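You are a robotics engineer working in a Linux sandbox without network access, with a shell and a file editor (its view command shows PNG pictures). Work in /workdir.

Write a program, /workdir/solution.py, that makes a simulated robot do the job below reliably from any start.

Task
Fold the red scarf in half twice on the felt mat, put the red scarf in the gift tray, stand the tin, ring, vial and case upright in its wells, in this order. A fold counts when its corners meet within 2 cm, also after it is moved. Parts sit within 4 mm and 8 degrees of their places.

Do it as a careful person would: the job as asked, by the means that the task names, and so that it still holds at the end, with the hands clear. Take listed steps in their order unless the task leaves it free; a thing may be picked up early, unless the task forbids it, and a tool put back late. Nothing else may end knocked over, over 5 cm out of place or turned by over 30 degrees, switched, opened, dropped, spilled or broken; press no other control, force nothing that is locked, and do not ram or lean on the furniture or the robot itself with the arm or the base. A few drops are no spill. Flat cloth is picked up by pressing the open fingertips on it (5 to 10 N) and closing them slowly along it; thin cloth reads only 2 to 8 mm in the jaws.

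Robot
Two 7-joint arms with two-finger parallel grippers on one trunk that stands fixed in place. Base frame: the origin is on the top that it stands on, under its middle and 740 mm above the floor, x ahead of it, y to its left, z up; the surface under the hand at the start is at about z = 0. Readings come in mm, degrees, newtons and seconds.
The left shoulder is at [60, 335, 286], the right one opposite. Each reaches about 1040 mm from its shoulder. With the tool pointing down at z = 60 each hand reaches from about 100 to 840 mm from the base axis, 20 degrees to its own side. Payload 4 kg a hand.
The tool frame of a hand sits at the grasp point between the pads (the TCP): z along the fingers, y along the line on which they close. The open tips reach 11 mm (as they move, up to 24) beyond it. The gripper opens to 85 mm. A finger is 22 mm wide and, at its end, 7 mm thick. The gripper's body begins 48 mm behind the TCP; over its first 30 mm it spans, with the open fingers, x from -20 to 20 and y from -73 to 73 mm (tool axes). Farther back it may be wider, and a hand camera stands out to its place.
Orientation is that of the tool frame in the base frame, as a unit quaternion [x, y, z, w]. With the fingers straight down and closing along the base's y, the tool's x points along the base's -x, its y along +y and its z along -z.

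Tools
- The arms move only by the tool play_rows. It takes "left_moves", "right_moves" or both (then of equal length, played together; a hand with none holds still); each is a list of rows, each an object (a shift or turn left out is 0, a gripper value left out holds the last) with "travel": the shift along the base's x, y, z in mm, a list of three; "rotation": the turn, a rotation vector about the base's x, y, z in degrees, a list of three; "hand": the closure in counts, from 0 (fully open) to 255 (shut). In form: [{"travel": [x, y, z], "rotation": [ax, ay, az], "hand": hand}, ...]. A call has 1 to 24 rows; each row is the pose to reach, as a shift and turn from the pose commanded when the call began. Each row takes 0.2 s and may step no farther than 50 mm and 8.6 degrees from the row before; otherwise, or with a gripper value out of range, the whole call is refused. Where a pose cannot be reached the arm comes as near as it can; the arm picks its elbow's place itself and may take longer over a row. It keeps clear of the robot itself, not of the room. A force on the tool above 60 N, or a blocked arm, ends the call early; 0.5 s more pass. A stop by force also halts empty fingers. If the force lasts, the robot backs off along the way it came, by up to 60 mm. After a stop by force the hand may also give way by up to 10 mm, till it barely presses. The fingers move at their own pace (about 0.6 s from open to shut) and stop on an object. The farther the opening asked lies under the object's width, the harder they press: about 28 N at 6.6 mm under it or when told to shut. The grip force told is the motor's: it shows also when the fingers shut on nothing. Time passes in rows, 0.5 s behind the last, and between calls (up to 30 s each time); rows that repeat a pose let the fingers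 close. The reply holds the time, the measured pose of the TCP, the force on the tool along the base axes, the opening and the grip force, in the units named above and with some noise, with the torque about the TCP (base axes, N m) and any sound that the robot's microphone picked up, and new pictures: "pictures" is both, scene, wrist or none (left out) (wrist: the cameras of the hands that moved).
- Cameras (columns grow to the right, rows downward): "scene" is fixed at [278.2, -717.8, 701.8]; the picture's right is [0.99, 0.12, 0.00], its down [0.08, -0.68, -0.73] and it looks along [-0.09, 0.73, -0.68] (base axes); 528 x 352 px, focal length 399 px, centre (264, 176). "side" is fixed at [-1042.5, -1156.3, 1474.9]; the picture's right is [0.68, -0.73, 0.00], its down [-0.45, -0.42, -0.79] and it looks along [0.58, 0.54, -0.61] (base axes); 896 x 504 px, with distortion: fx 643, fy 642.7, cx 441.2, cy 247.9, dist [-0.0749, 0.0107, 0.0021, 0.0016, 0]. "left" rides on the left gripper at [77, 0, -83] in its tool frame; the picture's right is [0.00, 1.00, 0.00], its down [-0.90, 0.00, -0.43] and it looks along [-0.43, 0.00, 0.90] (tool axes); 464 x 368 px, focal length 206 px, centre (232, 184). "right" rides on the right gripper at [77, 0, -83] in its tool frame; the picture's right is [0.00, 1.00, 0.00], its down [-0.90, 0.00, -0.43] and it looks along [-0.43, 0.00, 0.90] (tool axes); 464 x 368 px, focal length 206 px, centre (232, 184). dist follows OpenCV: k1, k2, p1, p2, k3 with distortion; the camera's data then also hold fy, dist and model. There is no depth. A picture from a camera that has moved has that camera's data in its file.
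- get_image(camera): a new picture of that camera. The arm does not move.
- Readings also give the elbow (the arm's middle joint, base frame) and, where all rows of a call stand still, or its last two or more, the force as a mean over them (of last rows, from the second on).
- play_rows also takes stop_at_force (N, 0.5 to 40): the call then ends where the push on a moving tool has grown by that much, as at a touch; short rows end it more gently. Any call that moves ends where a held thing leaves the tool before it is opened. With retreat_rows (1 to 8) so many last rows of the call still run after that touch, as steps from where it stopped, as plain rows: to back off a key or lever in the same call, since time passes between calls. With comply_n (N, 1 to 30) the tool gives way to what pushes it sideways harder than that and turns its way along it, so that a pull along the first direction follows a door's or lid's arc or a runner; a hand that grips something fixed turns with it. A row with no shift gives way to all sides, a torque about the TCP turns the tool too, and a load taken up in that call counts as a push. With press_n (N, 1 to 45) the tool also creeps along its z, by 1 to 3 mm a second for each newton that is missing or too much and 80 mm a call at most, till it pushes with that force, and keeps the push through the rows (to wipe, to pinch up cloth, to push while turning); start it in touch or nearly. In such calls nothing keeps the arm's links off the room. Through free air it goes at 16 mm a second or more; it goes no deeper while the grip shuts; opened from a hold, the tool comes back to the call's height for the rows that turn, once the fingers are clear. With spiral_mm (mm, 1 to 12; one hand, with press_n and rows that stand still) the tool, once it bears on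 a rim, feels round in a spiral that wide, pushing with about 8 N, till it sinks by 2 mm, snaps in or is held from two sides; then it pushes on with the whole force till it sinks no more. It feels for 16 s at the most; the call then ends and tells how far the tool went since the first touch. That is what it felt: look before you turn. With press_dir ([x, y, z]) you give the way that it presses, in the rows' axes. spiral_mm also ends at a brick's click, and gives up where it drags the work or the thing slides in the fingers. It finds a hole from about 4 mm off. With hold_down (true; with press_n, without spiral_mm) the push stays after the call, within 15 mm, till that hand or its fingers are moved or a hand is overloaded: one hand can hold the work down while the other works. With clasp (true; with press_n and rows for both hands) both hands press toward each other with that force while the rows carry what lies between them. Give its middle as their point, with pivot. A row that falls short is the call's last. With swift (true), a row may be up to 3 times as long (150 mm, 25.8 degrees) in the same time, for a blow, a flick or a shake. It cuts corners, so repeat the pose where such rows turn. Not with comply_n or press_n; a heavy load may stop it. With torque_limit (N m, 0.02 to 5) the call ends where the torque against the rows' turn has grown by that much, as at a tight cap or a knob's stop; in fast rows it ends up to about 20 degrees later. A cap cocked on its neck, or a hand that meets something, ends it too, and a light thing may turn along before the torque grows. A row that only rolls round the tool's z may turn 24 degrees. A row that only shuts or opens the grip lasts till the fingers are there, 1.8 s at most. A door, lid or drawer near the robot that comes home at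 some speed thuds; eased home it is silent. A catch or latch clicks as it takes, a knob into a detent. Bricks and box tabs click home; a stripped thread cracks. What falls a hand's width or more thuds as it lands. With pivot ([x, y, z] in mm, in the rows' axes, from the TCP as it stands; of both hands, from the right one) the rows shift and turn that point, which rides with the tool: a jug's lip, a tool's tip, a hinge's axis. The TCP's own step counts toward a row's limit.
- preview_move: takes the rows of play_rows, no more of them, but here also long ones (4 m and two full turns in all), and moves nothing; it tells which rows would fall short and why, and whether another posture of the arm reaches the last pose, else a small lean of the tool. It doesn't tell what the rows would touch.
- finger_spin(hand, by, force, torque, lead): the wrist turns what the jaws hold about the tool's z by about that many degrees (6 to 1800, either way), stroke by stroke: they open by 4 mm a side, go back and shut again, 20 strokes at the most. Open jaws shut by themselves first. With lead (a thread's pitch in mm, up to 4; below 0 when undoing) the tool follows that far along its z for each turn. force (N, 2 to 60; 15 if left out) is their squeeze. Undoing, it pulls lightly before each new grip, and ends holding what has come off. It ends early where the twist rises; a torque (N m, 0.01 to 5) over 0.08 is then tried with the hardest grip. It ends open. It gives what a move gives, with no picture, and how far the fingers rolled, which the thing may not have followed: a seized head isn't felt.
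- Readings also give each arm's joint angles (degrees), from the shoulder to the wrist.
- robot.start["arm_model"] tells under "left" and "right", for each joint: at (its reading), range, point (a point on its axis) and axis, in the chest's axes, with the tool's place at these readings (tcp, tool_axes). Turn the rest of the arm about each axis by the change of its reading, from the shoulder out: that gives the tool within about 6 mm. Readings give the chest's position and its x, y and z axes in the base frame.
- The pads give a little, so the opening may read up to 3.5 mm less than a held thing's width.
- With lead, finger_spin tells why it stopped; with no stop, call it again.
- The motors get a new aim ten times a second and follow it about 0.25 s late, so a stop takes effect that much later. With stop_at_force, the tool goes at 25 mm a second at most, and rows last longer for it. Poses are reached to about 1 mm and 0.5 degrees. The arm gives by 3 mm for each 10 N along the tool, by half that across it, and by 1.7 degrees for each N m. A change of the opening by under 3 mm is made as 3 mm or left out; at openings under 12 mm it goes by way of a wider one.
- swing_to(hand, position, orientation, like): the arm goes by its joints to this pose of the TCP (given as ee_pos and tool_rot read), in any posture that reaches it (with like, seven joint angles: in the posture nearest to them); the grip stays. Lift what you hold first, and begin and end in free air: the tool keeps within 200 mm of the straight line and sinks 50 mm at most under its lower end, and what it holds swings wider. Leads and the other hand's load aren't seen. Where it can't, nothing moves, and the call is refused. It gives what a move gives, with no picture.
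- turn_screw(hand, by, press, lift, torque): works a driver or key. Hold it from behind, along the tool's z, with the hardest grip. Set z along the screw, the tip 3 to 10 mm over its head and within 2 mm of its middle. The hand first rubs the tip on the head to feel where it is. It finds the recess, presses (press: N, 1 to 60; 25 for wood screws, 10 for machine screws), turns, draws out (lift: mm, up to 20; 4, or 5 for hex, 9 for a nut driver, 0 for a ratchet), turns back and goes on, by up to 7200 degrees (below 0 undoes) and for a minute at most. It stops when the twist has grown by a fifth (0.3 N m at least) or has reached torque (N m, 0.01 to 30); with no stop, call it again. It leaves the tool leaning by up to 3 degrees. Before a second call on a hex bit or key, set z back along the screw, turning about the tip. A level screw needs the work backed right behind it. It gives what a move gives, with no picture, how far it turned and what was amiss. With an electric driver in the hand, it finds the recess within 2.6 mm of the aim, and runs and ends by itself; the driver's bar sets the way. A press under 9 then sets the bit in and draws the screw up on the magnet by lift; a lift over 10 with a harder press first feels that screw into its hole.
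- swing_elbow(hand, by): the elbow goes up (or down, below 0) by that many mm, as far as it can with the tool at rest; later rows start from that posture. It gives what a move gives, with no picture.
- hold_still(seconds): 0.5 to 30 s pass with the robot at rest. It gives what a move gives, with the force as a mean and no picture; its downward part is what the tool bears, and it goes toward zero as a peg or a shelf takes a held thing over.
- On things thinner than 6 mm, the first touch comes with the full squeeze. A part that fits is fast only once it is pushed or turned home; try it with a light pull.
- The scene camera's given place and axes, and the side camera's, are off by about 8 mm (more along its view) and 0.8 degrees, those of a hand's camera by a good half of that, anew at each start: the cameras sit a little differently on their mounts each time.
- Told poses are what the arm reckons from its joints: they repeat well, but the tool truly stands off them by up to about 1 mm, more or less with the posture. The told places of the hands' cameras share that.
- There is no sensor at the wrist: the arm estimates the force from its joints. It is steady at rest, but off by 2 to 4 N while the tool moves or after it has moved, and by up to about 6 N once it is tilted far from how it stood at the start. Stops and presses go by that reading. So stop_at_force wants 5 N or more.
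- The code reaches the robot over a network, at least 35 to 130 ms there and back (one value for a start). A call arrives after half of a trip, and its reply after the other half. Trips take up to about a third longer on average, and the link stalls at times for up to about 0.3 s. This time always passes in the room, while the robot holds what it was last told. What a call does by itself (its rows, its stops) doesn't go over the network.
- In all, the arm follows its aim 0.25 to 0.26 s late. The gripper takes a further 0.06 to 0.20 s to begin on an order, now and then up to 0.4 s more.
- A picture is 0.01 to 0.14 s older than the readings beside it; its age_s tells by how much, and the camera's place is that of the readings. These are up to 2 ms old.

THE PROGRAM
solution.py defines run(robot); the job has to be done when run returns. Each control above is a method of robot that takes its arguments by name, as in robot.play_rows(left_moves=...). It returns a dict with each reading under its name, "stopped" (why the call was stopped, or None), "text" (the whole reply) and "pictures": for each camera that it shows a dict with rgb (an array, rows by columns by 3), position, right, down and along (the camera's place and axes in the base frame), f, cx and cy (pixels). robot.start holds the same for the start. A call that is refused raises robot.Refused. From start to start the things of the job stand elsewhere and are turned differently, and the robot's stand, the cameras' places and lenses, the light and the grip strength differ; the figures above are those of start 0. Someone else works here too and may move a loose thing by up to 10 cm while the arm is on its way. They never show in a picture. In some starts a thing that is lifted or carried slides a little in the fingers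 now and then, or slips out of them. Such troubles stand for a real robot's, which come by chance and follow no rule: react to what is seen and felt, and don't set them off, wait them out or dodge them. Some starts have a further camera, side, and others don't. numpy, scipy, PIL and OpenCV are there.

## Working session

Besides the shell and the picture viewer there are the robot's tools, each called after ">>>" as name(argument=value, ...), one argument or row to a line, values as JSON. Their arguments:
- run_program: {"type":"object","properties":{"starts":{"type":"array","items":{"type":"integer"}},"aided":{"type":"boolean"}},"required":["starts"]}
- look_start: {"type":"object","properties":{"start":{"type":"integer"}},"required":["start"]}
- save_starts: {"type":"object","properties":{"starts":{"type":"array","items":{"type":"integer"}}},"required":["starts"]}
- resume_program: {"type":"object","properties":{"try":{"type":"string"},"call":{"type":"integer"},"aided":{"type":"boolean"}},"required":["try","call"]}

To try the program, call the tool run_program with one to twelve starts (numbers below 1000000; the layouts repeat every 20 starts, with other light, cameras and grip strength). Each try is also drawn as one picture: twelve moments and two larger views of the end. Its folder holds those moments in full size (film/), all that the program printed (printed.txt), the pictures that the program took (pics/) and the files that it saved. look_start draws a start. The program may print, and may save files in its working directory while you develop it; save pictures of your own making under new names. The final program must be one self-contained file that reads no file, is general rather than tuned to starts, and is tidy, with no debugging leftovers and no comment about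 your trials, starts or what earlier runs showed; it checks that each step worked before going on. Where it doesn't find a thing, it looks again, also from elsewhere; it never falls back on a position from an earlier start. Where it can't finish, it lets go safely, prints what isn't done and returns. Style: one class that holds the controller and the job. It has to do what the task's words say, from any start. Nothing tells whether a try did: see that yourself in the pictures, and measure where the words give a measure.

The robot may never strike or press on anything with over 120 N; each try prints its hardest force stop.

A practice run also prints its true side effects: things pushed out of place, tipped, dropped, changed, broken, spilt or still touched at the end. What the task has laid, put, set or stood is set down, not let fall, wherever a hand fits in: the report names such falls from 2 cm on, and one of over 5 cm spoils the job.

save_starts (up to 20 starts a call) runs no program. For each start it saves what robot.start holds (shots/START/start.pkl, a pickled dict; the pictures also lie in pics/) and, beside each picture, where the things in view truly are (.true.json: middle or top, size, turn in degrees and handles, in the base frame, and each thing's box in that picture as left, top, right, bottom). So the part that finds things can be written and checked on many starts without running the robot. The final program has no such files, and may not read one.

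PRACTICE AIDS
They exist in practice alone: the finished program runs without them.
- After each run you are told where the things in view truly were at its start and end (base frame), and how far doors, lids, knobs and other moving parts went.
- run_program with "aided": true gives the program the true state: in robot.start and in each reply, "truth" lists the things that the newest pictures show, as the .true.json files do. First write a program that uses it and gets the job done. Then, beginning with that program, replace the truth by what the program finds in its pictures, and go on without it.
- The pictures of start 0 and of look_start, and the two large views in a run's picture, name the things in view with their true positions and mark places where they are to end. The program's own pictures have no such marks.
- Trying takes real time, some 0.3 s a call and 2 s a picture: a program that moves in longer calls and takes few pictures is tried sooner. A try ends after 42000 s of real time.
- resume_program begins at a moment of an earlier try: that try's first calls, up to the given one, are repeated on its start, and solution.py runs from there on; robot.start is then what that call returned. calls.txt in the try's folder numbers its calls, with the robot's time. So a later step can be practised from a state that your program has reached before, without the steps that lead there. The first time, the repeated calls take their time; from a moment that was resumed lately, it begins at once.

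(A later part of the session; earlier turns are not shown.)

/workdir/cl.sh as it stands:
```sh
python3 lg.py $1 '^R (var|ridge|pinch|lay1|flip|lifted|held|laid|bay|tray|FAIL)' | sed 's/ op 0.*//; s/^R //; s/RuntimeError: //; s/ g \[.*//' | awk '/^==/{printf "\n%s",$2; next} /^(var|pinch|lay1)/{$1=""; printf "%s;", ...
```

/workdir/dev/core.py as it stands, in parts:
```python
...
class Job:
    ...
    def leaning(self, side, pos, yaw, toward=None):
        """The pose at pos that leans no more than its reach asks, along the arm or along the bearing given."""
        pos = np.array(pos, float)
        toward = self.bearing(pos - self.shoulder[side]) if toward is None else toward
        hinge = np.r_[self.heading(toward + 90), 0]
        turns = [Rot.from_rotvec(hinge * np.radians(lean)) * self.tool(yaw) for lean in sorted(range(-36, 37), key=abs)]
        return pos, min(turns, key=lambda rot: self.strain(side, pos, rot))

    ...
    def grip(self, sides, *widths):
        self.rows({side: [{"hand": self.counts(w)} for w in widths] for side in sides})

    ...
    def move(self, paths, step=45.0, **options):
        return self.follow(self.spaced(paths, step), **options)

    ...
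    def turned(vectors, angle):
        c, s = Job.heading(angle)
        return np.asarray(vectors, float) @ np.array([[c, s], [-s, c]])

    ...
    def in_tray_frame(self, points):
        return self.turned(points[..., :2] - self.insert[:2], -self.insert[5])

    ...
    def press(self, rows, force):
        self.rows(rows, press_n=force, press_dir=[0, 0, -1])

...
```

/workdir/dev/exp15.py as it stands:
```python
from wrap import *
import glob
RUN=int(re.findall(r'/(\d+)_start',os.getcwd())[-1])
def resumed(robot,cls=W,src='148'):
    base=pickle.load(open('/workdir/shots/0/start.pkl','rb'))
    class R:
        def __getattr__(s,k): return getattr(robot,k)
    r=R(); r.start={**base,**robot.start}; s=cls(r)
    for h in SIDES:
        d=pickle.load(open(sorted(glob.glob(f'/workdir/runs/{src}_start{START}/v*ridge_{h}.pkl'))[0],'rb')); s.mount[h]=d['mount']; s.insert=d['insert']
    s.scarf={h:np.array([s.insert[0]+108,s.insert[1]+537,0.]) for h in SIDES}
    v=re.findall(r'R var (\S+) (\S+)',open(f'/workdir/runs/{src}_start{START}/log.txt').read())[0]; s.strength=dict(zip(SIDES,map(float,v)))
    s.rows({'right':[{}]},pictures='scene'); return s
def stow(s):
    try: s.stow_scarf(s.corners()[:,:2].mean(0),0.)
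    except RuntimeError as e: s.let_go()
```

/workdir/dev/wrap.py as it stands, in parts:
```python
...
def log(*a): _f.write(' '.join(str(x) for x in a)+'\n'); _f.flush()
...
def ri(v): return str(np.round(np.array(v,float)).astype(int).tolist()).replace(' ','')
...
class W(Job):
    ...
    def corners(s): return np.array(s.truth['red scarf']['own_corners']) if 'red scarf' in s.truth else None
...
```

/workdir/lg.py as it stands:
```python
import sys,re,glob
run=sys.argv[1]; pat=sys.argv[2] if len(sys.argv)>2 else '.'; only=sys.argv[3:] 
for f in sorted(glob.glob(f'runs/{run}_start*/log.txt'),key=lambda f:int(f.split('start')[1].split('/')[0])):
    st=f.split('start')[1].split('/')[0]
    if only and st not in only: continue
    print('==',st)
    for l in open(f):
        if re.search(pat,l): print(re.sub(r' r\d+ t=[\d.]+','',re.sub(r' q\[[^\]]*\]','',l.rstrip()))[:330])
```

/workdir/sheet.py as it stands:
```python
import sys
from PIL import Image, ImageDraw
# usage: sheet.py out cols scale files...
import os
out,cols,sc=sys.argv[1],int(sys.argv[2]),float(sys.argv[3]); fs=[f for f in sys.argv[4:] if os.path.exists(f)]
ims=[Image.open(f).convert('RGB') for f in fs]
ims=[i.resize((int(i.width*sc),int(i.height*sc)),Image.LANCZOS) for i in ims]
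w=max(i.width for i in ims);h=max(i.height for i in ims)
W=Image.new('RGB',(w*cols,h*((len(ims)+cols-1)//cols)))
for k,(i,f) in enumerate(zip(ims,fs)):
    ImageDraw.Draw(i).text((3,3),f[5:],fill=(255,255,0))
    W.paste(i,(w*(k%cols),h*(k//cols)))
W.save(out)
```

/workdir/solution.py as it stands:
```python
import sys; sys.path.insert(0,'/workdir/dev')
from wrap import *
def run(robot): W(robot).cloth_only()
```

```bash
cd /workdir && for s in 61 62 63 65 70; do echo == $s; grep -E " (release|park|stow_scarf) \]" runs/177_start$s/log.txt | grep -E " S\[" | tail -6 | sed -E 's/ q\[[^]]*\]//g; s/ r[0-9]+ t=[0-9.]+//; s/ g[0-9]+//g; s/ op0.*//' | cut -c1-200; done
```

```text
== 61
[66 stow_scarf ] l[363.0,10.4,221.5] F[0,-1,0] w2.0 r[362.2,-106.4,223.9] F[-1,2,-2] w2.0 S[[363,-137,227],[353,-131,217],[350,-133,218],[362,-124,228]] top228
[67 stow_scarf ] l[363.2,11.1,221.6] F[0,-1,0] w2.0 r[362.2,-106.0,223.5] F[-1,2,-2] w2.0 S[[363,-137,226],[354,-131,216],[351,-134,217],[362,-124,227]] top227
[68 stow_scarf ] l[235.7,11.9,37.3] F[0,0,1] w2.0 r[236.0,-105.4,39.1] F[-1,2,-2] w2.0 S[[237,-136,42],[226,-128,31],[225,-133,32],[236,-123,42]] top42
[69 release ] l[236.0,12.1,37.2] F[0,1,1] w22.0 r[236.1,-104.8,40.1] F[-1,1,-2] w22.0 S[[239,-133,47],[217,-126,31],[215,-131,31],[225,-122,44]] top47
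[70 release ] l[233.8,29.2,79.2] F[0,2,0] w22.0 r[234.0,-109.0,84.5] F[-1,1,-2] w22.0 S[[216,-133,36],[206,-126,7],[206,-133,7],[201,-119,16]] top42
[74 release ] r[208.8,-111.1,84.5] F[0,0,-2] w0.0 S[[186,-124,28],[189,-121,6],[187,-125,4],[186,-112,16]] top41
== 62
[67 stow_scarf ] l[362.1,-189.7,222.0] F[0,-2,2] w2.1 r[362.9,-302.7,223.6] F[-1,3,0] w2.1 S[[368,-342,215],[362,-327,218],[362,-330,223],[363,-328,223]] top227
[68 stow_scarf ] l[234.3,-189.5,37.1] F[1,-3,4] w2.1 r[243.8,-303.6,38.2] F[1,2,0] w2.1 S[[243,-344,31],[242,-328,33],[243,-331,38],[244,-329,38]] top41
[69 release ] l[234.1,-188.5,36.9] F[0,-1,1] w22.1 r[243.8,-303.9,38.1] F[1,0,0] w22.1 S[[248,-341,33],[236,-322,42],[237,-324,47],[237,-324,44]] top47
[70 release ] l[227.4,-172.0,78.1] F[0,-3,1] w22.1 r[254.0,-307.6,82.2] F[-1,2,0] w22.1 S[[230,-340,35],[200,-320,21],[204,-323,34],[211,-324,30]] top37
[71 release ] l[227.2,-172.7,130.5] F[0,0,1] w22.1 S[[231,-340,35],[201,-320,23],[204,-323,35],[211,-324,30]] top37
[74 release ] r[218.0,-308.4,86.2] F[0,1,-1] w0.0 S[[222,-342,28],[198,-319,13],[196,-322,16],[207,-324,26]] top37
== 63
[67 stow_scarf ] l[363.0,9.9,221.3] F[-1,-2,2] w2.1 r[362.9,-101.6,224.3] F[1,1,0] w2.1 S[[370,-135,217],[363,-126,218],[363,-125,224],[363,-126,220]] top224
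[68 stow_scarf ] l[236.5,10.3,37.5] F[-1,-1,1] w2.1 r[235.4,-101.3,38.8] F[1,0,1] w2.1 S[[243,-135,33],[235,-125,33],[235,-125,39],[236,-126,34]] top46
[69 release ] l[236.3,10.5,37.4] F[-2,0,2] w22.5 r[235.4,-101.6,38.8] F[0,0,0] w22.1 S[[229,-130,43],[225,-119,39],[224,-117,45],[226,-120,40]] top45
[70 release ] l[233.4,27.3,79.4] F[-1,-1,2] w22.5 r[231.8,-106.2,84.0] F[0,1,0] w22.1 S[[210,-130,31],[199,-116,5],[197,-115,10],[210,-121,25]] top41
[71 release ] l[234.2,27.4,130.2] F[-1,0,1] w22.5 S[[211,-130,32],[199,-116,5],[197,-115,11],[210,-121,25]] top41
[74 release ] r[209.5,-106.7,84.7] F[0,0,1] w0.0 S[[195,-132,27],[198,-116,5],[195,-115,5],[201,-125,18]] top39
== 65
[66 stow_scarf ] l[361.9,6.2,222.3] F[0,1,0] w2.4 r[362.9,-97.2,224.2] F[-1,2,-1] w1.9 S[[365,-130,212],[362,-122,203],[363,-127,207],[366,-124,203]] top218
[67 stow_scarf ] l[362.0,6.1,222.2] F[0,1,0] w2.4 r[362.7,-96.7,224.1] F[-1,2,-1] w1.9 S[[365,-130,212],[362,-122,203],[363,-126,206],[366,-124,203]] top218
[68 stow_scarf ] l[235.8,6.1,37.2] F[2,0,1] w2.4 r[234.9,-97.3,38.8] F[0,2,1] w1.9 S[[237,-132,25],[235,-121,19],[237,-127,21],[238,-123,20]] top38
[69 release ] l[236.0,6.5,37.4] F[1,0,1] w22.4 r[236.1,-98.1,38.7] F[0,1,0] w21.9 S[[228,-135,25],[227,-119,19],[227,-126,24],[230,-124,21]] top40
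[70 release ] l[233.0,23.7,79.5] F[1,-1,-1] w22.4 r[231.9,-102.3,83.9] F[0,0,-1] w21.9 S[[224,-134,24],[224,-119,15],[223,-126,22],[226,-123,20]] top39
[74 release ] r[208.5,-102.9,83.4] F[1,0,-1] w0.0 S[[196,-133,24],[210,-119,7],[204,-125,14],[202,-123,18]] top37
== 70
[66 stow_scarf ] l[361.2,10.9,221.5] F[2,-1,-1] w2.0 r[361.7,-103.9,223.4] F[-2,2,0] w2.4 S[[373,-132,219],[360,-133,216],[360,-133,220],[362,-125,227]] top227
[67 stow_scarf ] l[235.8,12.0,37.6] F[1,-2,-1] w2.0 r[234.6,-103.4,39.3] F[-2,3,1] w2.4 S[[244,-133,35],[233,-133,31],[233,-132,36],[235,-124,43]] top43
[68 release ] l[236.5,12.9,37.8] F[0,-1,-2] w22.0 r[235.1,-103.1,39.0] F[-1,1,1] w22.4 S[[234,-131,31],[223,-129,34],[224,-130,36],[224,-122,41]] top41
[69 release ] l[233.7,29.5,79.4] F[1,0,-3] w22.0 r[231.6,-107.8,83.8] F[0,2,0] w22.4 S[[215,-130,27],[203,-127,12],[202,-128,13],[200,-119,14]] top40
[70 release ] l[234.1,28.9,130.5] F[1,-1,-2] w22.0 S[[215,-130,27],[203,-127,12],[202,-128,13],[200,-119,13]] top40
[73 release ] r[208.6,-108.1,83.6] F[-2,2,-1] w0.0 S[[189,-129,40],[189,-128,5],[186,-126,5],[186,-119,4]] top40
```

```bash
cd /workdir && cat > dev/exp16.py <<'E'
from exp15 import *
def tips(s,name,ref):
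    C=s.corners(); D=max(np.linalg.norm(C[i]-C[j]) for i in range(4) for j in range(i))
    log('R',name,ri(np.c_[C[:,:2]-ref,C[:,2]]),'max',round(D),'mid',ri(s.in_tray_frame(np.array(s.truth['red scarf']['centre']))-[0,BAY]))
def pat(s,held,W,yaw=90.,step=12.,w=0.):
    stroke=[np.r_[held+s.turned([x,y],s.insert[5]),z] for x,y,z in W]
    _,rot=s.leaning('right',min(stroke,key=lambda p:p[2])+24*UP,yaw); f=rot.apply(UP)
    path=[(p-24*f+10*np.linalg.norm(f[:2])*UP,rot) for p in stroke]
    s.move({'right':path[:1]},grip=w); s.move({'right':path[1:]},step=step); tips(s,'down '+ri(s.now['right_contact_force']),held)
    s.move({'right':[s.pos('right')+50*UP]},step=12.); tips(s,'after',held)
def run(robot):
    s=resumed(robot,src='177'); held=(s.pos('right')+69*s.ori('right').apply(UP))[:2]
    log('R held',ri(s.in_tray_frame(held)-[0,BAY])); tips(s,'up',held)
    s.move({'left':[s.pos('left')+[40,90,80]]})
    exec(open('/tmp/variant').read())
E
echo "pat(s,held,[(12,0,55),(5,-5,40),(-28,-21,9)])" > /tmp/variant; printf "import sys; sys.path.insert(0,'/workdir/dev')\nfrom exp16 import *\n" > solution.py
```

```text
(no output)
```

>>> resume_program(
  try="177_start61",
  call=70,
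  aided=true,
)

```text
start 61: the program ran to its end; ended at 170 s after 5 calls; force stops 0; side effects: none; picture: runs/178_start61/film.png
truly, at the start (base frame, mm): red scarf middle [400.0, 353.0, 3.0], its own corners [[220.0, 533.0, 3.0], [220.0, 173.0, 3.0], [580.0, 173.0, 3.0], [580.0, 533.0, 3.0]], 100% lying open; felt mat top [460.0, 373.0, 3.0], turned 90.0 degrees; gift tray top [292.0, -37.0, 4.0], turned 90.0 degrees; hair pin tin middle [217.0, -318.0, 13.0], turned 50.0 degrees; wooden scarf ring middle [302.0, -301.0, 13.0], turned -33.0 degrees; glitter vial middle [503.0, -315.0, 21.0], turned 85.0 degrees; brooch case middle [396.0, -309.0, 15.0], turned -169.0 degrees; small wicker basket middle [566.0, -109.0, 20.0], turned -74.0 degrees; gift tray middle [292.0, -77.0, 15.0], turned -90.0 degrees; bare hair stick middle [232.0, -446.0, 22.0], turned -90.0 degrees; bare hair stick middle [232.0, -484.0, 22.0], turned -90.0 degrees
truly, at the end (base frame, mm): red scarf middle [279.0, -50.0, 11.0], its own corners [[199.0, -133.0, 18.0], [206.0, -129.0, 5.0], [204.0, -132.0, 4.0], [198.0, -120.0, 7.0]], 20% lying open; felt mat top [460.0, 373.0, 3.0], turned 90.0 degrees; gift tray top [292.0, -37.0, 4.0], turned 90.0 degrees; hair pin tin middle [217.0, -318.0, 13.0], turned 50.0 degrees; wooden scarf ring middle [302.0, -301.0, 13.0], turned -33.0 degrees; glitter vial middle [503.0, -315.0, 21.0], turned 85.0 degrees; brooch case middle [396.0, -309.0, 15.0], turned -169.0 degrees; gift tray middle [292.0, -77.0, 15.0], turned -90.0 degrees; bare hair stick middle [232.0, -446.0, 22.0], turned -90.0 degrees; bare hair stick middle [232.0, -484.0, 22.0], turned -90.0 degrees; small wicker basket middle [569.0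, -110.0, 20.0], turned -75.0 degrees; stick rest middle [210.0, -485.0, 11.0], turned -90.0 degrees; bare hair stick middle [232.0, -522.0, 22.0], turned -90.0 degrees
```

>>> resume_program(
  try="177_start62",
  call=70,
  aided=true,
)

```text
start 62: the program ran to its end; ended at 162 s after 5 calls; force stops 0; side effects: none; picture: runs/179_start62/film.png
truly, at the start (base frame, mm): red scarf middle [400.0, 153.0, 3.0], its own corners [[220.0, 333.0, 3.0], [220.0, -27.0, 3.0], [580.0, -27.0, 3.0], [580.0, 333.0, 3.0]], 100% lying open; felt mat top [460.0, 173.0, 3.0], turned 90.0 degrees; gift tray top [292.0, -238.0, 4.0], turned 90.0 degrees; hair pin tin middle [545.0, -533.0, 13.0], turned -57.0 degrees; wooden scarf ring middle [162.0, -542.0, 13.0], turned -142.0 degrees; glitter vial middle [369.0, -502.0, 21.0], turned 82.0 degrees; brooch case middle [301.0, -531.0, 15.0], turned -171.0 degrees; hair stick pattern card middle [619.0, -845.0, 133.0], turned -90.0 degrees; bare hair stick middle [232.0, -647.0, 22.0], turned -90.0 degrees; bare hair stick middle [232.0, -685.0, 22.0], turned -90.0 degrees; bare hair stick middle [232.0, -723.0, 22.0], turned -90.0 degrees; stick rest middle [210.0, -685.0, 11.0], turned -90.0 degrees; small wicker basket middle [531.0, -291.0, 20.0], turned -88.0 degrees; gift tray middle [292.0, -278.0, 15.0], turned -90.0 degrees; pearl bead middle [260.0, -830.0, 11.0], turned -90.0 degrees; pearl bead middle [210.0, -830.0, 11.0], turned -90.0 degrees
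truly, at the end (base frame, mm): red scarf middle [281.0, -252.0, 13.0], its own corners [[222.0, -342.0, 28.0], [199.0, -320.0, 15.0], [197.0, -322.0, 17.0], [205.0, -324.0, 16.0]], 21% lying open; felt mat top [460.0, 173.0, 3.0], turned 90.0 degrees; gift tray top [292.0, -238.0, 4.0], turned 90.0 degrees; hair pin tin middle [545.0, -533.0, 13.0], turned -57.0 degrees; wooden scarf ring middle [162.0, -542.0, 13.0], turned -142.0 degrees; glitter vial middle [369.0, -502.0, 21.0], turned 82.0 degrees; brooch case middle [301.0, -531.0, 15.0], turned -171.0 degrees; gift tray middle [292.0, -278.0, 15.0], turned -90.0 degrees; bare hair stick middle [232.0, -647.0, 22.0], turned -90.0 degrees; small wicker basket middle [543.0, -283.0, 20.0], turned -84.0 degrees; bare hair stick middle [232.0, -685.0, 22.0], turned -90.0 degrees; stick rest middle [210.0, -685.0, 11.0], turned -90.0 degrees; bare hair stick middle [232.0, -723.0, 22.0], turned -90.0 degrees
```

>>> resume_program(
  try="177_start63",
  call=70,
  aided=true,
)

```text
start 63: the program ran to its end; ended at 170 s after 5 calls; force stops 0; side effects: none; picture: runs/180_start63/film.png
truly, at the start (base frame, mm): red scarf middle [400.0, 353.0, 3.0], its own corners [[220.0, 533.0, 3.0], [220.0, 173.0, 3.0], [580.0, 173.0, 3.0], [580.0, 533.0, 3.0]], 100% lying open; felt mat top [460.0, 373.0, 3.0], turned 90.0 degrees; gift tray top [292.0, -38.0, 4.0], turned 90.0 degrees; hair pin tin middle [21.0, -241.0, 13.0], turned 1.0 degrees; wooden scarf ring middle [322.0, -288.0, 13.0], turned 91.0 degrees; glitter vial middle [374.0, -270.0, 21.0], turned -58.0 degrees; brooch case middle [108.0, -138.0, 15.0], turned 102.0 degrees; small wicker basket middle [523.0, -125.0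, 20.0], turned -90.0 degrees; gift tray middle [292.0, -78.0, 15.0], turned -90.0 degrees; bare hair stick middle [232.0, -447.0, 22.0], turned -90.0 degrees
truly, at the end (base frame, mm): red scarf middle [285.0, -53.0, 12.0], its own corners [[202.0, -130.0, 10.0], [199.0, -116.0, 5.0], [197.0, -115.0, 10.0], [206.0, -121.0, 12.0]], 21% lying open; felt mat top [460.0, 373.0, 3.0], turned 90.0 degrees; gift tray top [292.0, -38.0, 4.0], turned 90.0 degrees; hair pin tin middle [21.0, -241.0, 13.0], turned 1.0 degrees; wooden scarf ring middle [322.0, -288.0, 13.0], turned 91.0 degrees; glitter vial middle [374.0, -270.0, 21.0], turned -58.0 degrees; brooch case middle [108.0, -138.0, 15.0], turned 102.0 degrees; gift tray middle [292.0, -78.0, 15.0], turned -90.0 degrees; small wicker basket middle [523.0, -125.0, 20.0], turned -90.0 degrees; bare hair stick middle [232.0, -447.0, 22.0], turned -90.0 degrees; bare hair stick middle [232.0, -485.0, 22.0], turned -90.0 degrees; stick rest middle [210.0, -485.0, 11.0], turned -90.0 degrees; bare hair stick middle [232.0, -523.0, 22.0], turned -90.0 degrees
```

```bash
cd /workdir && for r in 178 179 180; do python3 lg.py $r '^R'; done
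```

```text
== 61
R held [-55,-65]
R up [[-21,-30,36],[-31,-23,7],[-31,-30,7],[-36,-16,16]] max 31 mid [-12,-11]
R down [0,1,-3] [[-39,-30,9],[-31,-26,4],[-34,-29,4],[-39,-17,6]] max 13 mid [-14,-12]
R after [[-38,-30,18],[-31,-26,5],[-33,-29,4],[-39,-17,7]] max 17 mid [-14,-12]
== 62
R held [-54,-64]
R up [[-8,-38,36],[-38,-18,23],[-35,-21,35],[-28,-22,30]] max 38 mid [-11,-13]
R down [-2,-1,-2] [[-24,-39,12],[-41,-16,4],[-43,-19,4],[-35,-21,6]] max 30 mid [-12,-14]
R after [[-17,-40,28],[-40,-18,15],[-42,-20,17],[-34,-22,16]] max 34 mid [-12,-14]
== 63
R held [-55,-63]
R up [[-27,-30,31],[-39,-16,5],[-41,-15,11],[-28,-21,25]] max 32 mid [-8,-16]
R down [0,1,2] [[-36,-29,4],[-39,-16,4],[-42,-15,4],[-32,-20,5]] max 15 mid [-8,-16]
R after [[-36,-30,10],[-39,-16,5],[-41,-15,10],[-32,-21,12]] max 16 mid [-8,-16]
```

```bash
cd /workdir; echo; for r in 173; do sh cl.sh $r | grep -E "^[0-9]|laid|tray" | cut -c1-130; done; grep -h "^LAY" runs/173_start60/*.py dev/core_148.py 2>/dev/null
```

```text
60 27.5 27.3; l6.8 r1.7 r13.5 [1.6, 1.6]; [[144,183],[142,-177],[152,-183],[157,177]] d [-13,6] [-10,6];
   laid [[16,19],[14,18],[15,8],[12,19]] max 12 w 2.1 2.1 mid [62,5,-26] bay [-92,87,-91,89]
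   tray [[4,-4],[1,2],[-8,2],[3,2]] z [15,8,19,15] max 14 top 37
61 23.9 23.8; l7.0 r4.2 [1.6, 1.6]; [[144,187],[157,-173],[162,-180],[156,180]] d [-12,7] [-5,7];
   laid [[19,24],[-55,44],[18,11],[13,23]] max 95 w 2.0 1.6 mid [66,6,-27] bay [-85,98,-90,90]
   tray [[-12,-22],[50,54],[-26,-17],[-12,-15]] z [12,5,18,11] max 105 top 38
62 31.8 30.0; l6.3 r4.7 [1.6, 1.6]; [[150,186],[160,-174],[162,-179],[160,181]] d [-10,5] [-2,5];
   laid [[19,22],[22,16],[29,14],[13,21]] max 17 w 1.6 2.1 mid [55,-2,-26] bay [-89,80,-103,78]
   tray [[8,0],[-4,-2],[-6,-6],[2,8]] z [22,16,21,15] max 17 top 46
64 22.6 23.0; l7.4 r5.8 [1.7, 1.7]; [[148,188],[161,-172],[162,-178],[155,182]] d [-7,6] [-1,6];
   laid [[28,18],[18,11],[28,9],[18,16]] max 14 w 2.0 2.0 mid [58,0,-26] bay [-91,84,-97,86]
   tray [[10,-6],[-10,4],[-2,-3],[2,6]] z [23,22,31,22] max 21 top 34
65 25.8 24.5; l7.3 r2.7 [1.6, 1.6]; [[146,182],[151,-178],[155,-184],[155,176]] d [-9,6] [-4,6];
   laid [[27,22],[20,19],[26,9],[15,19]] max 16 w 1.9 1.9 mid [62,0,-28] bay [-86,88,-94,82]
   tray [[12,-6],[-2,3],[-10,-4],[0,8]] z [20,4,19,15] max 22 top 39
66 17.5 17.4; l5.1 r4.3 [1.6, 1.6]; [[160,181],[159,-179],[161,-182],[160,178]] d [0,3] [-2,3];
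   laid [[16,23],[19,10],[14,5],[7,26]] max 22 w 2.0 2.0 mid [53,5,-26] bay [-85,84,-93,97]
   tray [[12,-2],[-8,-4],[-10,0],[6,8]] z [16,20,24,15] max 24 top 42
69 23.0 22.6; l5.7 r5.5 [1.5, 1.5]; [[150,184],[161,-176],[163,-182],[162,178]] d [-12,6] [-2,6];
   laid [[16,20],[17,13],[20,12],[14,20]] max 9 w 2.1 2.1 mid [63,0,-28] bay [-80,92,-98,86]
   tray [[3,0],[-6,0],[0,-4],[3,4]] z [24,18,26,22] max 11 top 29
71 17.2 17.2; l6.5 r4.2 [1.5, 1.5]; [[147,186],[159,-174],[160,-181],[159,180]] d [-12,6] [-1,7];
   laid [[15,19],[15,11],[23,10],[10,19]] max 16 w 2.0 2.0 mid [60,3,-24] bay [-80,87,-94,85]
   tray [[2,-2],[-4,2],[0,-6],[4,6]] z [21,19,22,17] max 14 top 40
72 23.7 24.3; l6.1 r5.4 [1.7, 1.7]; [[149,186],[156,-175],[162,-177],[157,183]] d [-8,3] [-6,2];
   laid [[19,19],[20,12],[25,11],[13,18]] max 13 w 1.9 1.9 mid [57,2,-25] bay [-87,82,-97,86]
   tray [[6,-3],[-6,2],[-2,-6],[2,7]] z [13,17,18,16] max 14 top 35
75 26.3 27.5; l6.2 r5.7 [1.7, 1.7]; [[149,185],[158,-175],[162,-179],[158,181]] d [-9,4] [-4,4];
   laid [[19,19],[20,13],[26,11],[10,16]] max 17 w 2.0 2.0 mid [54,3,-26] bay [-93,81,-95,84]
   tray [[6,-2],[-6,0],[-4,-6],[4,10]] z [19,21,19,20] max 17 top 34
76
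   FAIL the gift tray is not in sight
78 28.7 27.2; l8.2 r4.4 [1.5, 1.5]; [[148,182],[147,-178],[154,-182],[157,177]] d [-9,5] [-7,4];
   laid [[20,22],[-74,34],[14,12],[14,20]] max 131 w 2.1 1.5 mid [63,10,-27] bay [-83,101,-85,95]
   tray [[-23,-26],[80,66],[-33,-18],[-24,-21]] z [15,4,20,12] max 142 top 40
```

```bash
cd /workdir && grep -E " (raise_edge|take_corners) \]" runs/177_start67/log.txt | tail -5 | sed -E 's/ r[0-9]+ t=[0-9.]+//' | cut -c1-330; grep -E " (take_corners) \]" runs/177_start64/log.txt | tail -2 | sed -E 's/ r[0-9]+ t=[0-9.]+//' | cut -c1-330;  python3 sheet.py /tmp/a.png 3 1 runs/177_start{67,64,62,65,69,70}/v*raise_edge_right.png
```

```text
[57 raise_edge ] l[344.4,152.6,28.6] F[-1,0,8] w6.3 g0 q[23,34,-12,129,26,18,-149] S[[469,134,4],[473,156,4],[471,151,4],[464,138,4]] top35 op0.23
[59 raise_edge ] l[369.9,179.6,111.8] F[0,2,-1] w2.1 g36 q[-10,24,-34,128,7,25,-134] S[[468,143,21],[473,155,16],[472,150,18],[461,144,22]] top107 op0.18
[60 raise_edge ] r[419.8,14.0,129.8] F[-1,2,1] w84.8 g0 q[36,30,-4,105,-10,34,-141] S[[468,143,21],[473,155,16],[472,150,18],[460,144,22]] top107 op0.18
[61 take_corners ] r[445.7,165.0,36.4] F[0,3,0] w56.1 g0 q[7,73,-50,80,-1,36,-62] S[[453,149,15],[460,155,16],[457,151,16],[447,150,12]] top107 op0.18
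[62 take_corners ] r[452.2,166.3,32.9] F[-1,2,4] w0.0 g30 q[7,72,-49,79,-1,35,-62] S[[461,177,5],[463,155,3],[460,152,3],[453,162,4]] top107 op0.18
[63 take_corners ] r[444.6,-65.6,36.4] F[0,-1,0] w56.0 g0 q[-20,66,-45,97,-7,42,-39]
[64 take_corners ] r[452.0,-64.4,31.5] F[-2,0,0] w2.0 g22 q[-19,67,-44,95,-7,43,-39] S[[477,-62,20],[467,-72,10],[470,-75,16],[466,-69,15]] top106 op0.17
```

View /tmp/a.png

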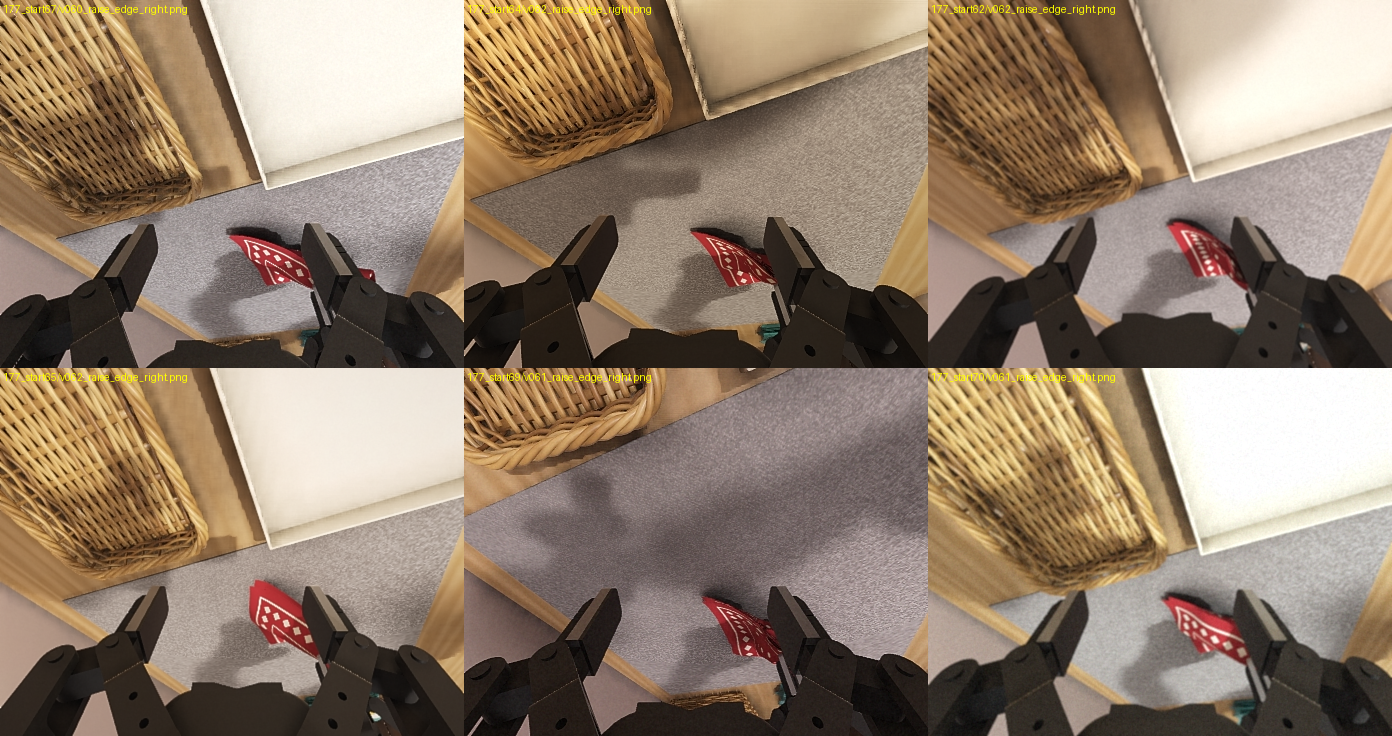

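```bash
cd /workdir && cat >> dev/exp16.py <<'E'
def drag(s,held,W,steps):
    stroke=[np.r_[held+s.turned([x,y],s.insert[5]),z] for x,y,z in W]
    _,rot=s.leaning('right',min(stroke,key=lambda p:p[2])+24*UP,90.); f=rot.apply(UP)
    path=[(p-24*f+10*np.linalg.norm(f[:2])*UP,rot) for p in stroke]
    s.move({'right':path[:1]},grip=0.); s.move({'right':path[1:]},step=12.); tips(s,'down '+ri(s.now['right_contact_force']),held)
    for d in steps:
        if d=='p': s.press({'right':[{}]*4},4.)
        else: s.move({'right':[s.pos('right')+d]},step=3.)
        tips(s,str(d).replace(' ','')+' z%.1f '%(s.pos('right')[2]-24)+ri(s.now['right_contact_force']),held)
    s.move({'right':[s.pos('right')+50*UP]},step=12.); tips(s,'after',held)
E
echo "drag(s,held,[(12,0,55),(5,-5,40),(-28,-21,9)],[(0,0,-2.5),(0,5,0),(0,5,0),'p',(0,5,0),(0,5,0)])" > /tmp/variant
```

```text
(no output)
```

>>> resume_program(
  try="177_start63",
  call=70,
  aided=true,
)

```text
start 63: the program ran to its end; ended at 176 s after 11 calls; force stops 0; side effects: none; picture: runs/181_start63/film.png
truly, at the start (base frame, mm): red scarf middle [400.0, 353.0, 3.0], its own corners [[220.0, 533.0, 3.0], [220.0, 173.0, 3.0], [580.0, 173.0, 3.0], [580.0, 533.0, 3.0]], 100% lying open; felt mat top [460.0, 373.0, 3.0], turned 90.0 degrees; gift tray top [292.0, -38.0, 4.0], turned 90.0 degrees; hair pin tin middle [21.0, -241.0, 13.0], turned 1.0 degrees; wooden scarf ring middle [322.0, -288.0, 13.0], turned 91.0 degrees; glitter vial middle [374.0, -270.0, 21.0], turned -58.0 degrees; brooch case middle [108.0, -138.0, 15.0], turned 102.0 degrees; small wicker basket middle [523.0, -125.0, 20.0], turned -90.0 degrees; gift tray middle [292.0, -78.0, 15.0], turned -90.0 degrees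; bare hair stick middle [232.0, -447.0, 22.0], turned -90.0 degrees
truly, at the end (base frame, mm): red scarf middle [287.0, -46.0, 12.0], its own corners [[199.0, -116.0, 17.0], [197.0, -104.0, 5.0], [195.0, -103.0, 5.0], [204.0, -109.0, 11.0]], 21% lying open; felt mat top [460.0, 373.0, 3.0], turned 90.0 degrees; gift tray top [292.0, -37.0, 4.0], turned 90.0 degrees; hair pin tin middle [21.0, -241.0, 13.0], turned 1.0 degrees; glitter vial middle [374.0, -270.0, 21.0], turned -58.0 degrees; brooch case middle [108.0, -138.0, 15.0], turned 102.0 degrees; gift tray middle [292.0, -77.0, 15.0], turned -90.0 degrees; small wicker basket middle [523.0, -125.0, 20.0], turned -90.0 degrees; bare hair stick middle [232.0, -447.0, 22.0], turned -90.0 degrees; bare hair stick middle [232.0, -485.0, 22.0], turned -90.0 degrees; stick rest middle [210.0, -485.0, 11.0], turned -90.0 degrees; bare hair stick middle [232.0, -523.0, 22.0], turned -90.0 degrees
```

```bash
cd /workdir && python3 lg.py 181 '^R'
```

```text
== 63
R held [-55,-63]
R up [[-27,-30,31],[-39,-16,5],[-41,-15,11],[-28,-21,25]] max 32 mid [-8,-16]
R down [-1,1,2] [[-36,-29,4],[-39,-16,5],[-41,-15,4],[-31,-20,5]] max 15 mid [-8,-16]
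R (0,0,-2.5) z6.8 [0,0,2] [[-36,-29,5],[-39,-16,4],[-42,-15,4],[-31,-21,5]] max 15 mid [-8,-16]
R (0,5,0) z6.8 [0,0,0] [[-39,-24,5],[-40,-16,4],[-42,-14,4],[-32,-20,5]] max 12 mid [-8,-16]
R (0,5,0) z6.8 [0,-2,1] [[-38,-20,6],[-40,-14,4],[-42,-13,5],[-32,-18,5]] max 11 mid [-8,-15]
R p z6.0 [0,-1,3] [[-38,-20,5],[-40,-14,4],[-42,-13,4],[-32,-18,5]] max 11 mid [-8,-15]
R (0,5,0) z5.7 [0,-1,4] [[-38,-14,5],[-40,-9,4],[-42,-8,4],[-32,-13,5]] max 11 mid [-7,-12]
R (0,5,0) z5.8 [0,-1,3] [[-38,-10,5],[-40,-5,4],[-42,-3,4],[-32,-8,5]] max 11 mid [-6,-9]
R after [[-39,-16,17],[-41,-4,5],[-43,-3,5],[-34,-9,11]] max 18 mid [-6,-9]
```

```bash
cd /workdir && for s in 69 62 70; do grep -E " fold_again \]" runs/177_start$s/log.txt | tail -4 | sed -E 's/ q\[[^]]*\]//g; s/ r[0-9]+ t=[0-9.]+//; s/ g[0-9]+//g; s/ op0.*//' | cut -c1-200; grep "R seen" runs/177_start$s/log.txt; done
cat > dev/exp17.py <<'E'
from exp15 import *
def tips(s,name):
    C=s.corners(); D=max(np.linalg.norm(C[i]-C[j]) for i in range(4) for j in range(i))
    log('R',name,ri(np.c_[C[:,:2]-s.ref,C[:,2]]),'max',round(D),'top',s.truth['red scarf']['top_z'],'F',ri(s.now['left_contact_force']))
def go(s,d,step=5.,**k):
    s.move({'left':[s.pos('left')+d]},step=step,**k); tips(s,ri(d))
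def run(robot):
    s=resumed(robot,src='177'); s.ref=s.corners()[2,:2]; tips(s,'start'); K=s.pos('left')
    exec(open('/tmp/variant').read())
E
cat > /tmp/variant <<'E'
s.grip(['left'],26.); tips(s,'open'); go(s,[0,0,40],20.)
s.move({'left':[np.r_[K[:2]+[45,0],50.]]},grip=0.); s.move({'left':[np.r_[K[:2]+[45,0],31.]]},step=8.)
s.press({'left':[{}]*3},5.); tips(s,'pressed z%.1f'%(s.pos('left')[2]-24))
for k in range(3): go(s,[-6,0,0],3.)
go(s,[0,0,30],10.)
E
printf "import sys; sys.path.insert(0,'/workdir/dev')\nfrom exp17 import *\n" > solution.py
```

```text
[45 fold_again ] l[439.2,-59.4,140.2] F[0,0,0] w1.5 S[[521,-2,3],[460,-162,4],[466,-166,4],[515,-15,3]] top134
[46 fold_again ] l[311.2,-152.6,40.6] F[1,1,1] w1.5 S[[462,-171,5],[460,-163,3],[464,-167,4],[451,-174,4]] top35
[47 fold_again ] l[311.3,-152.3,40.5] F[1,1,1] w25.5 S[[471,-165,3],[460,-163,3],[464,-167,4],[454,-172,4]] top33
[48 fold_again ] l[311.5,-152.4,110.5] F[1,1,0] w25.5
R seen [160.1,179.9] [153.5,-183.8] shift [1.5,-4.6]
[46 fold_again ] l[441.8,54.7,140.7] F[-1,0,-1] w1.6 S[[522,122,3],[459,-48,3],[467,-50,4],[513,112,3]] top134
[47 fold_again ] l[315.3,-37.9,39.8] F[-1,-2,1] w1.6 S[[470,-52,5],[459,-48,3],[464,-51,4],[465,-53,4]] top28
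[48 fold_again ] l[315.4,-38.1,39.6] F[0,-2,1] w25.5 S[[474,-49,4],[459,-48,3],[464,-51,4],[466,-52,4]] top26
[49 fold_again ] l[315.5,-37.2,109.2] F[0,0,-2] w25.5 S[[474,-50,4],[459,-48,3],[464,-51,4],[466,-52,4]] top26
R seen [156.6,180.3] [154.6,-179.8] shift [5.1,-4.7]
[45 fold_again ] l[444.7,252.6,139.9] F[0,-2,1] w1.6 S[[524,317,3],[474,156,3],[477,155,4],[509,303,3]] top135
[46 fold_again ] l[319.2,157.2,39.8] F[1,-2,1] w1.6 S[[469,137,3],[474,156,3],[476,155,4],[472,140,3]] top29
[47 fold_again ] l[319.0,157.1,40.8] F[0,-1,0] w25.6 S[[481,145,4],[474,156,3],[476,155,4],[474,140,3]] top25
[48 fold_again ] l[319.4,156.8,109.9] F[1,-2,-1] w25.6 S[[481,145,4],[474,156,3],[476,155,4],[473,140,3]] top26
R seen [158.7,179.9] [161.9,-179.3] shift [9.3,-8.9]
```

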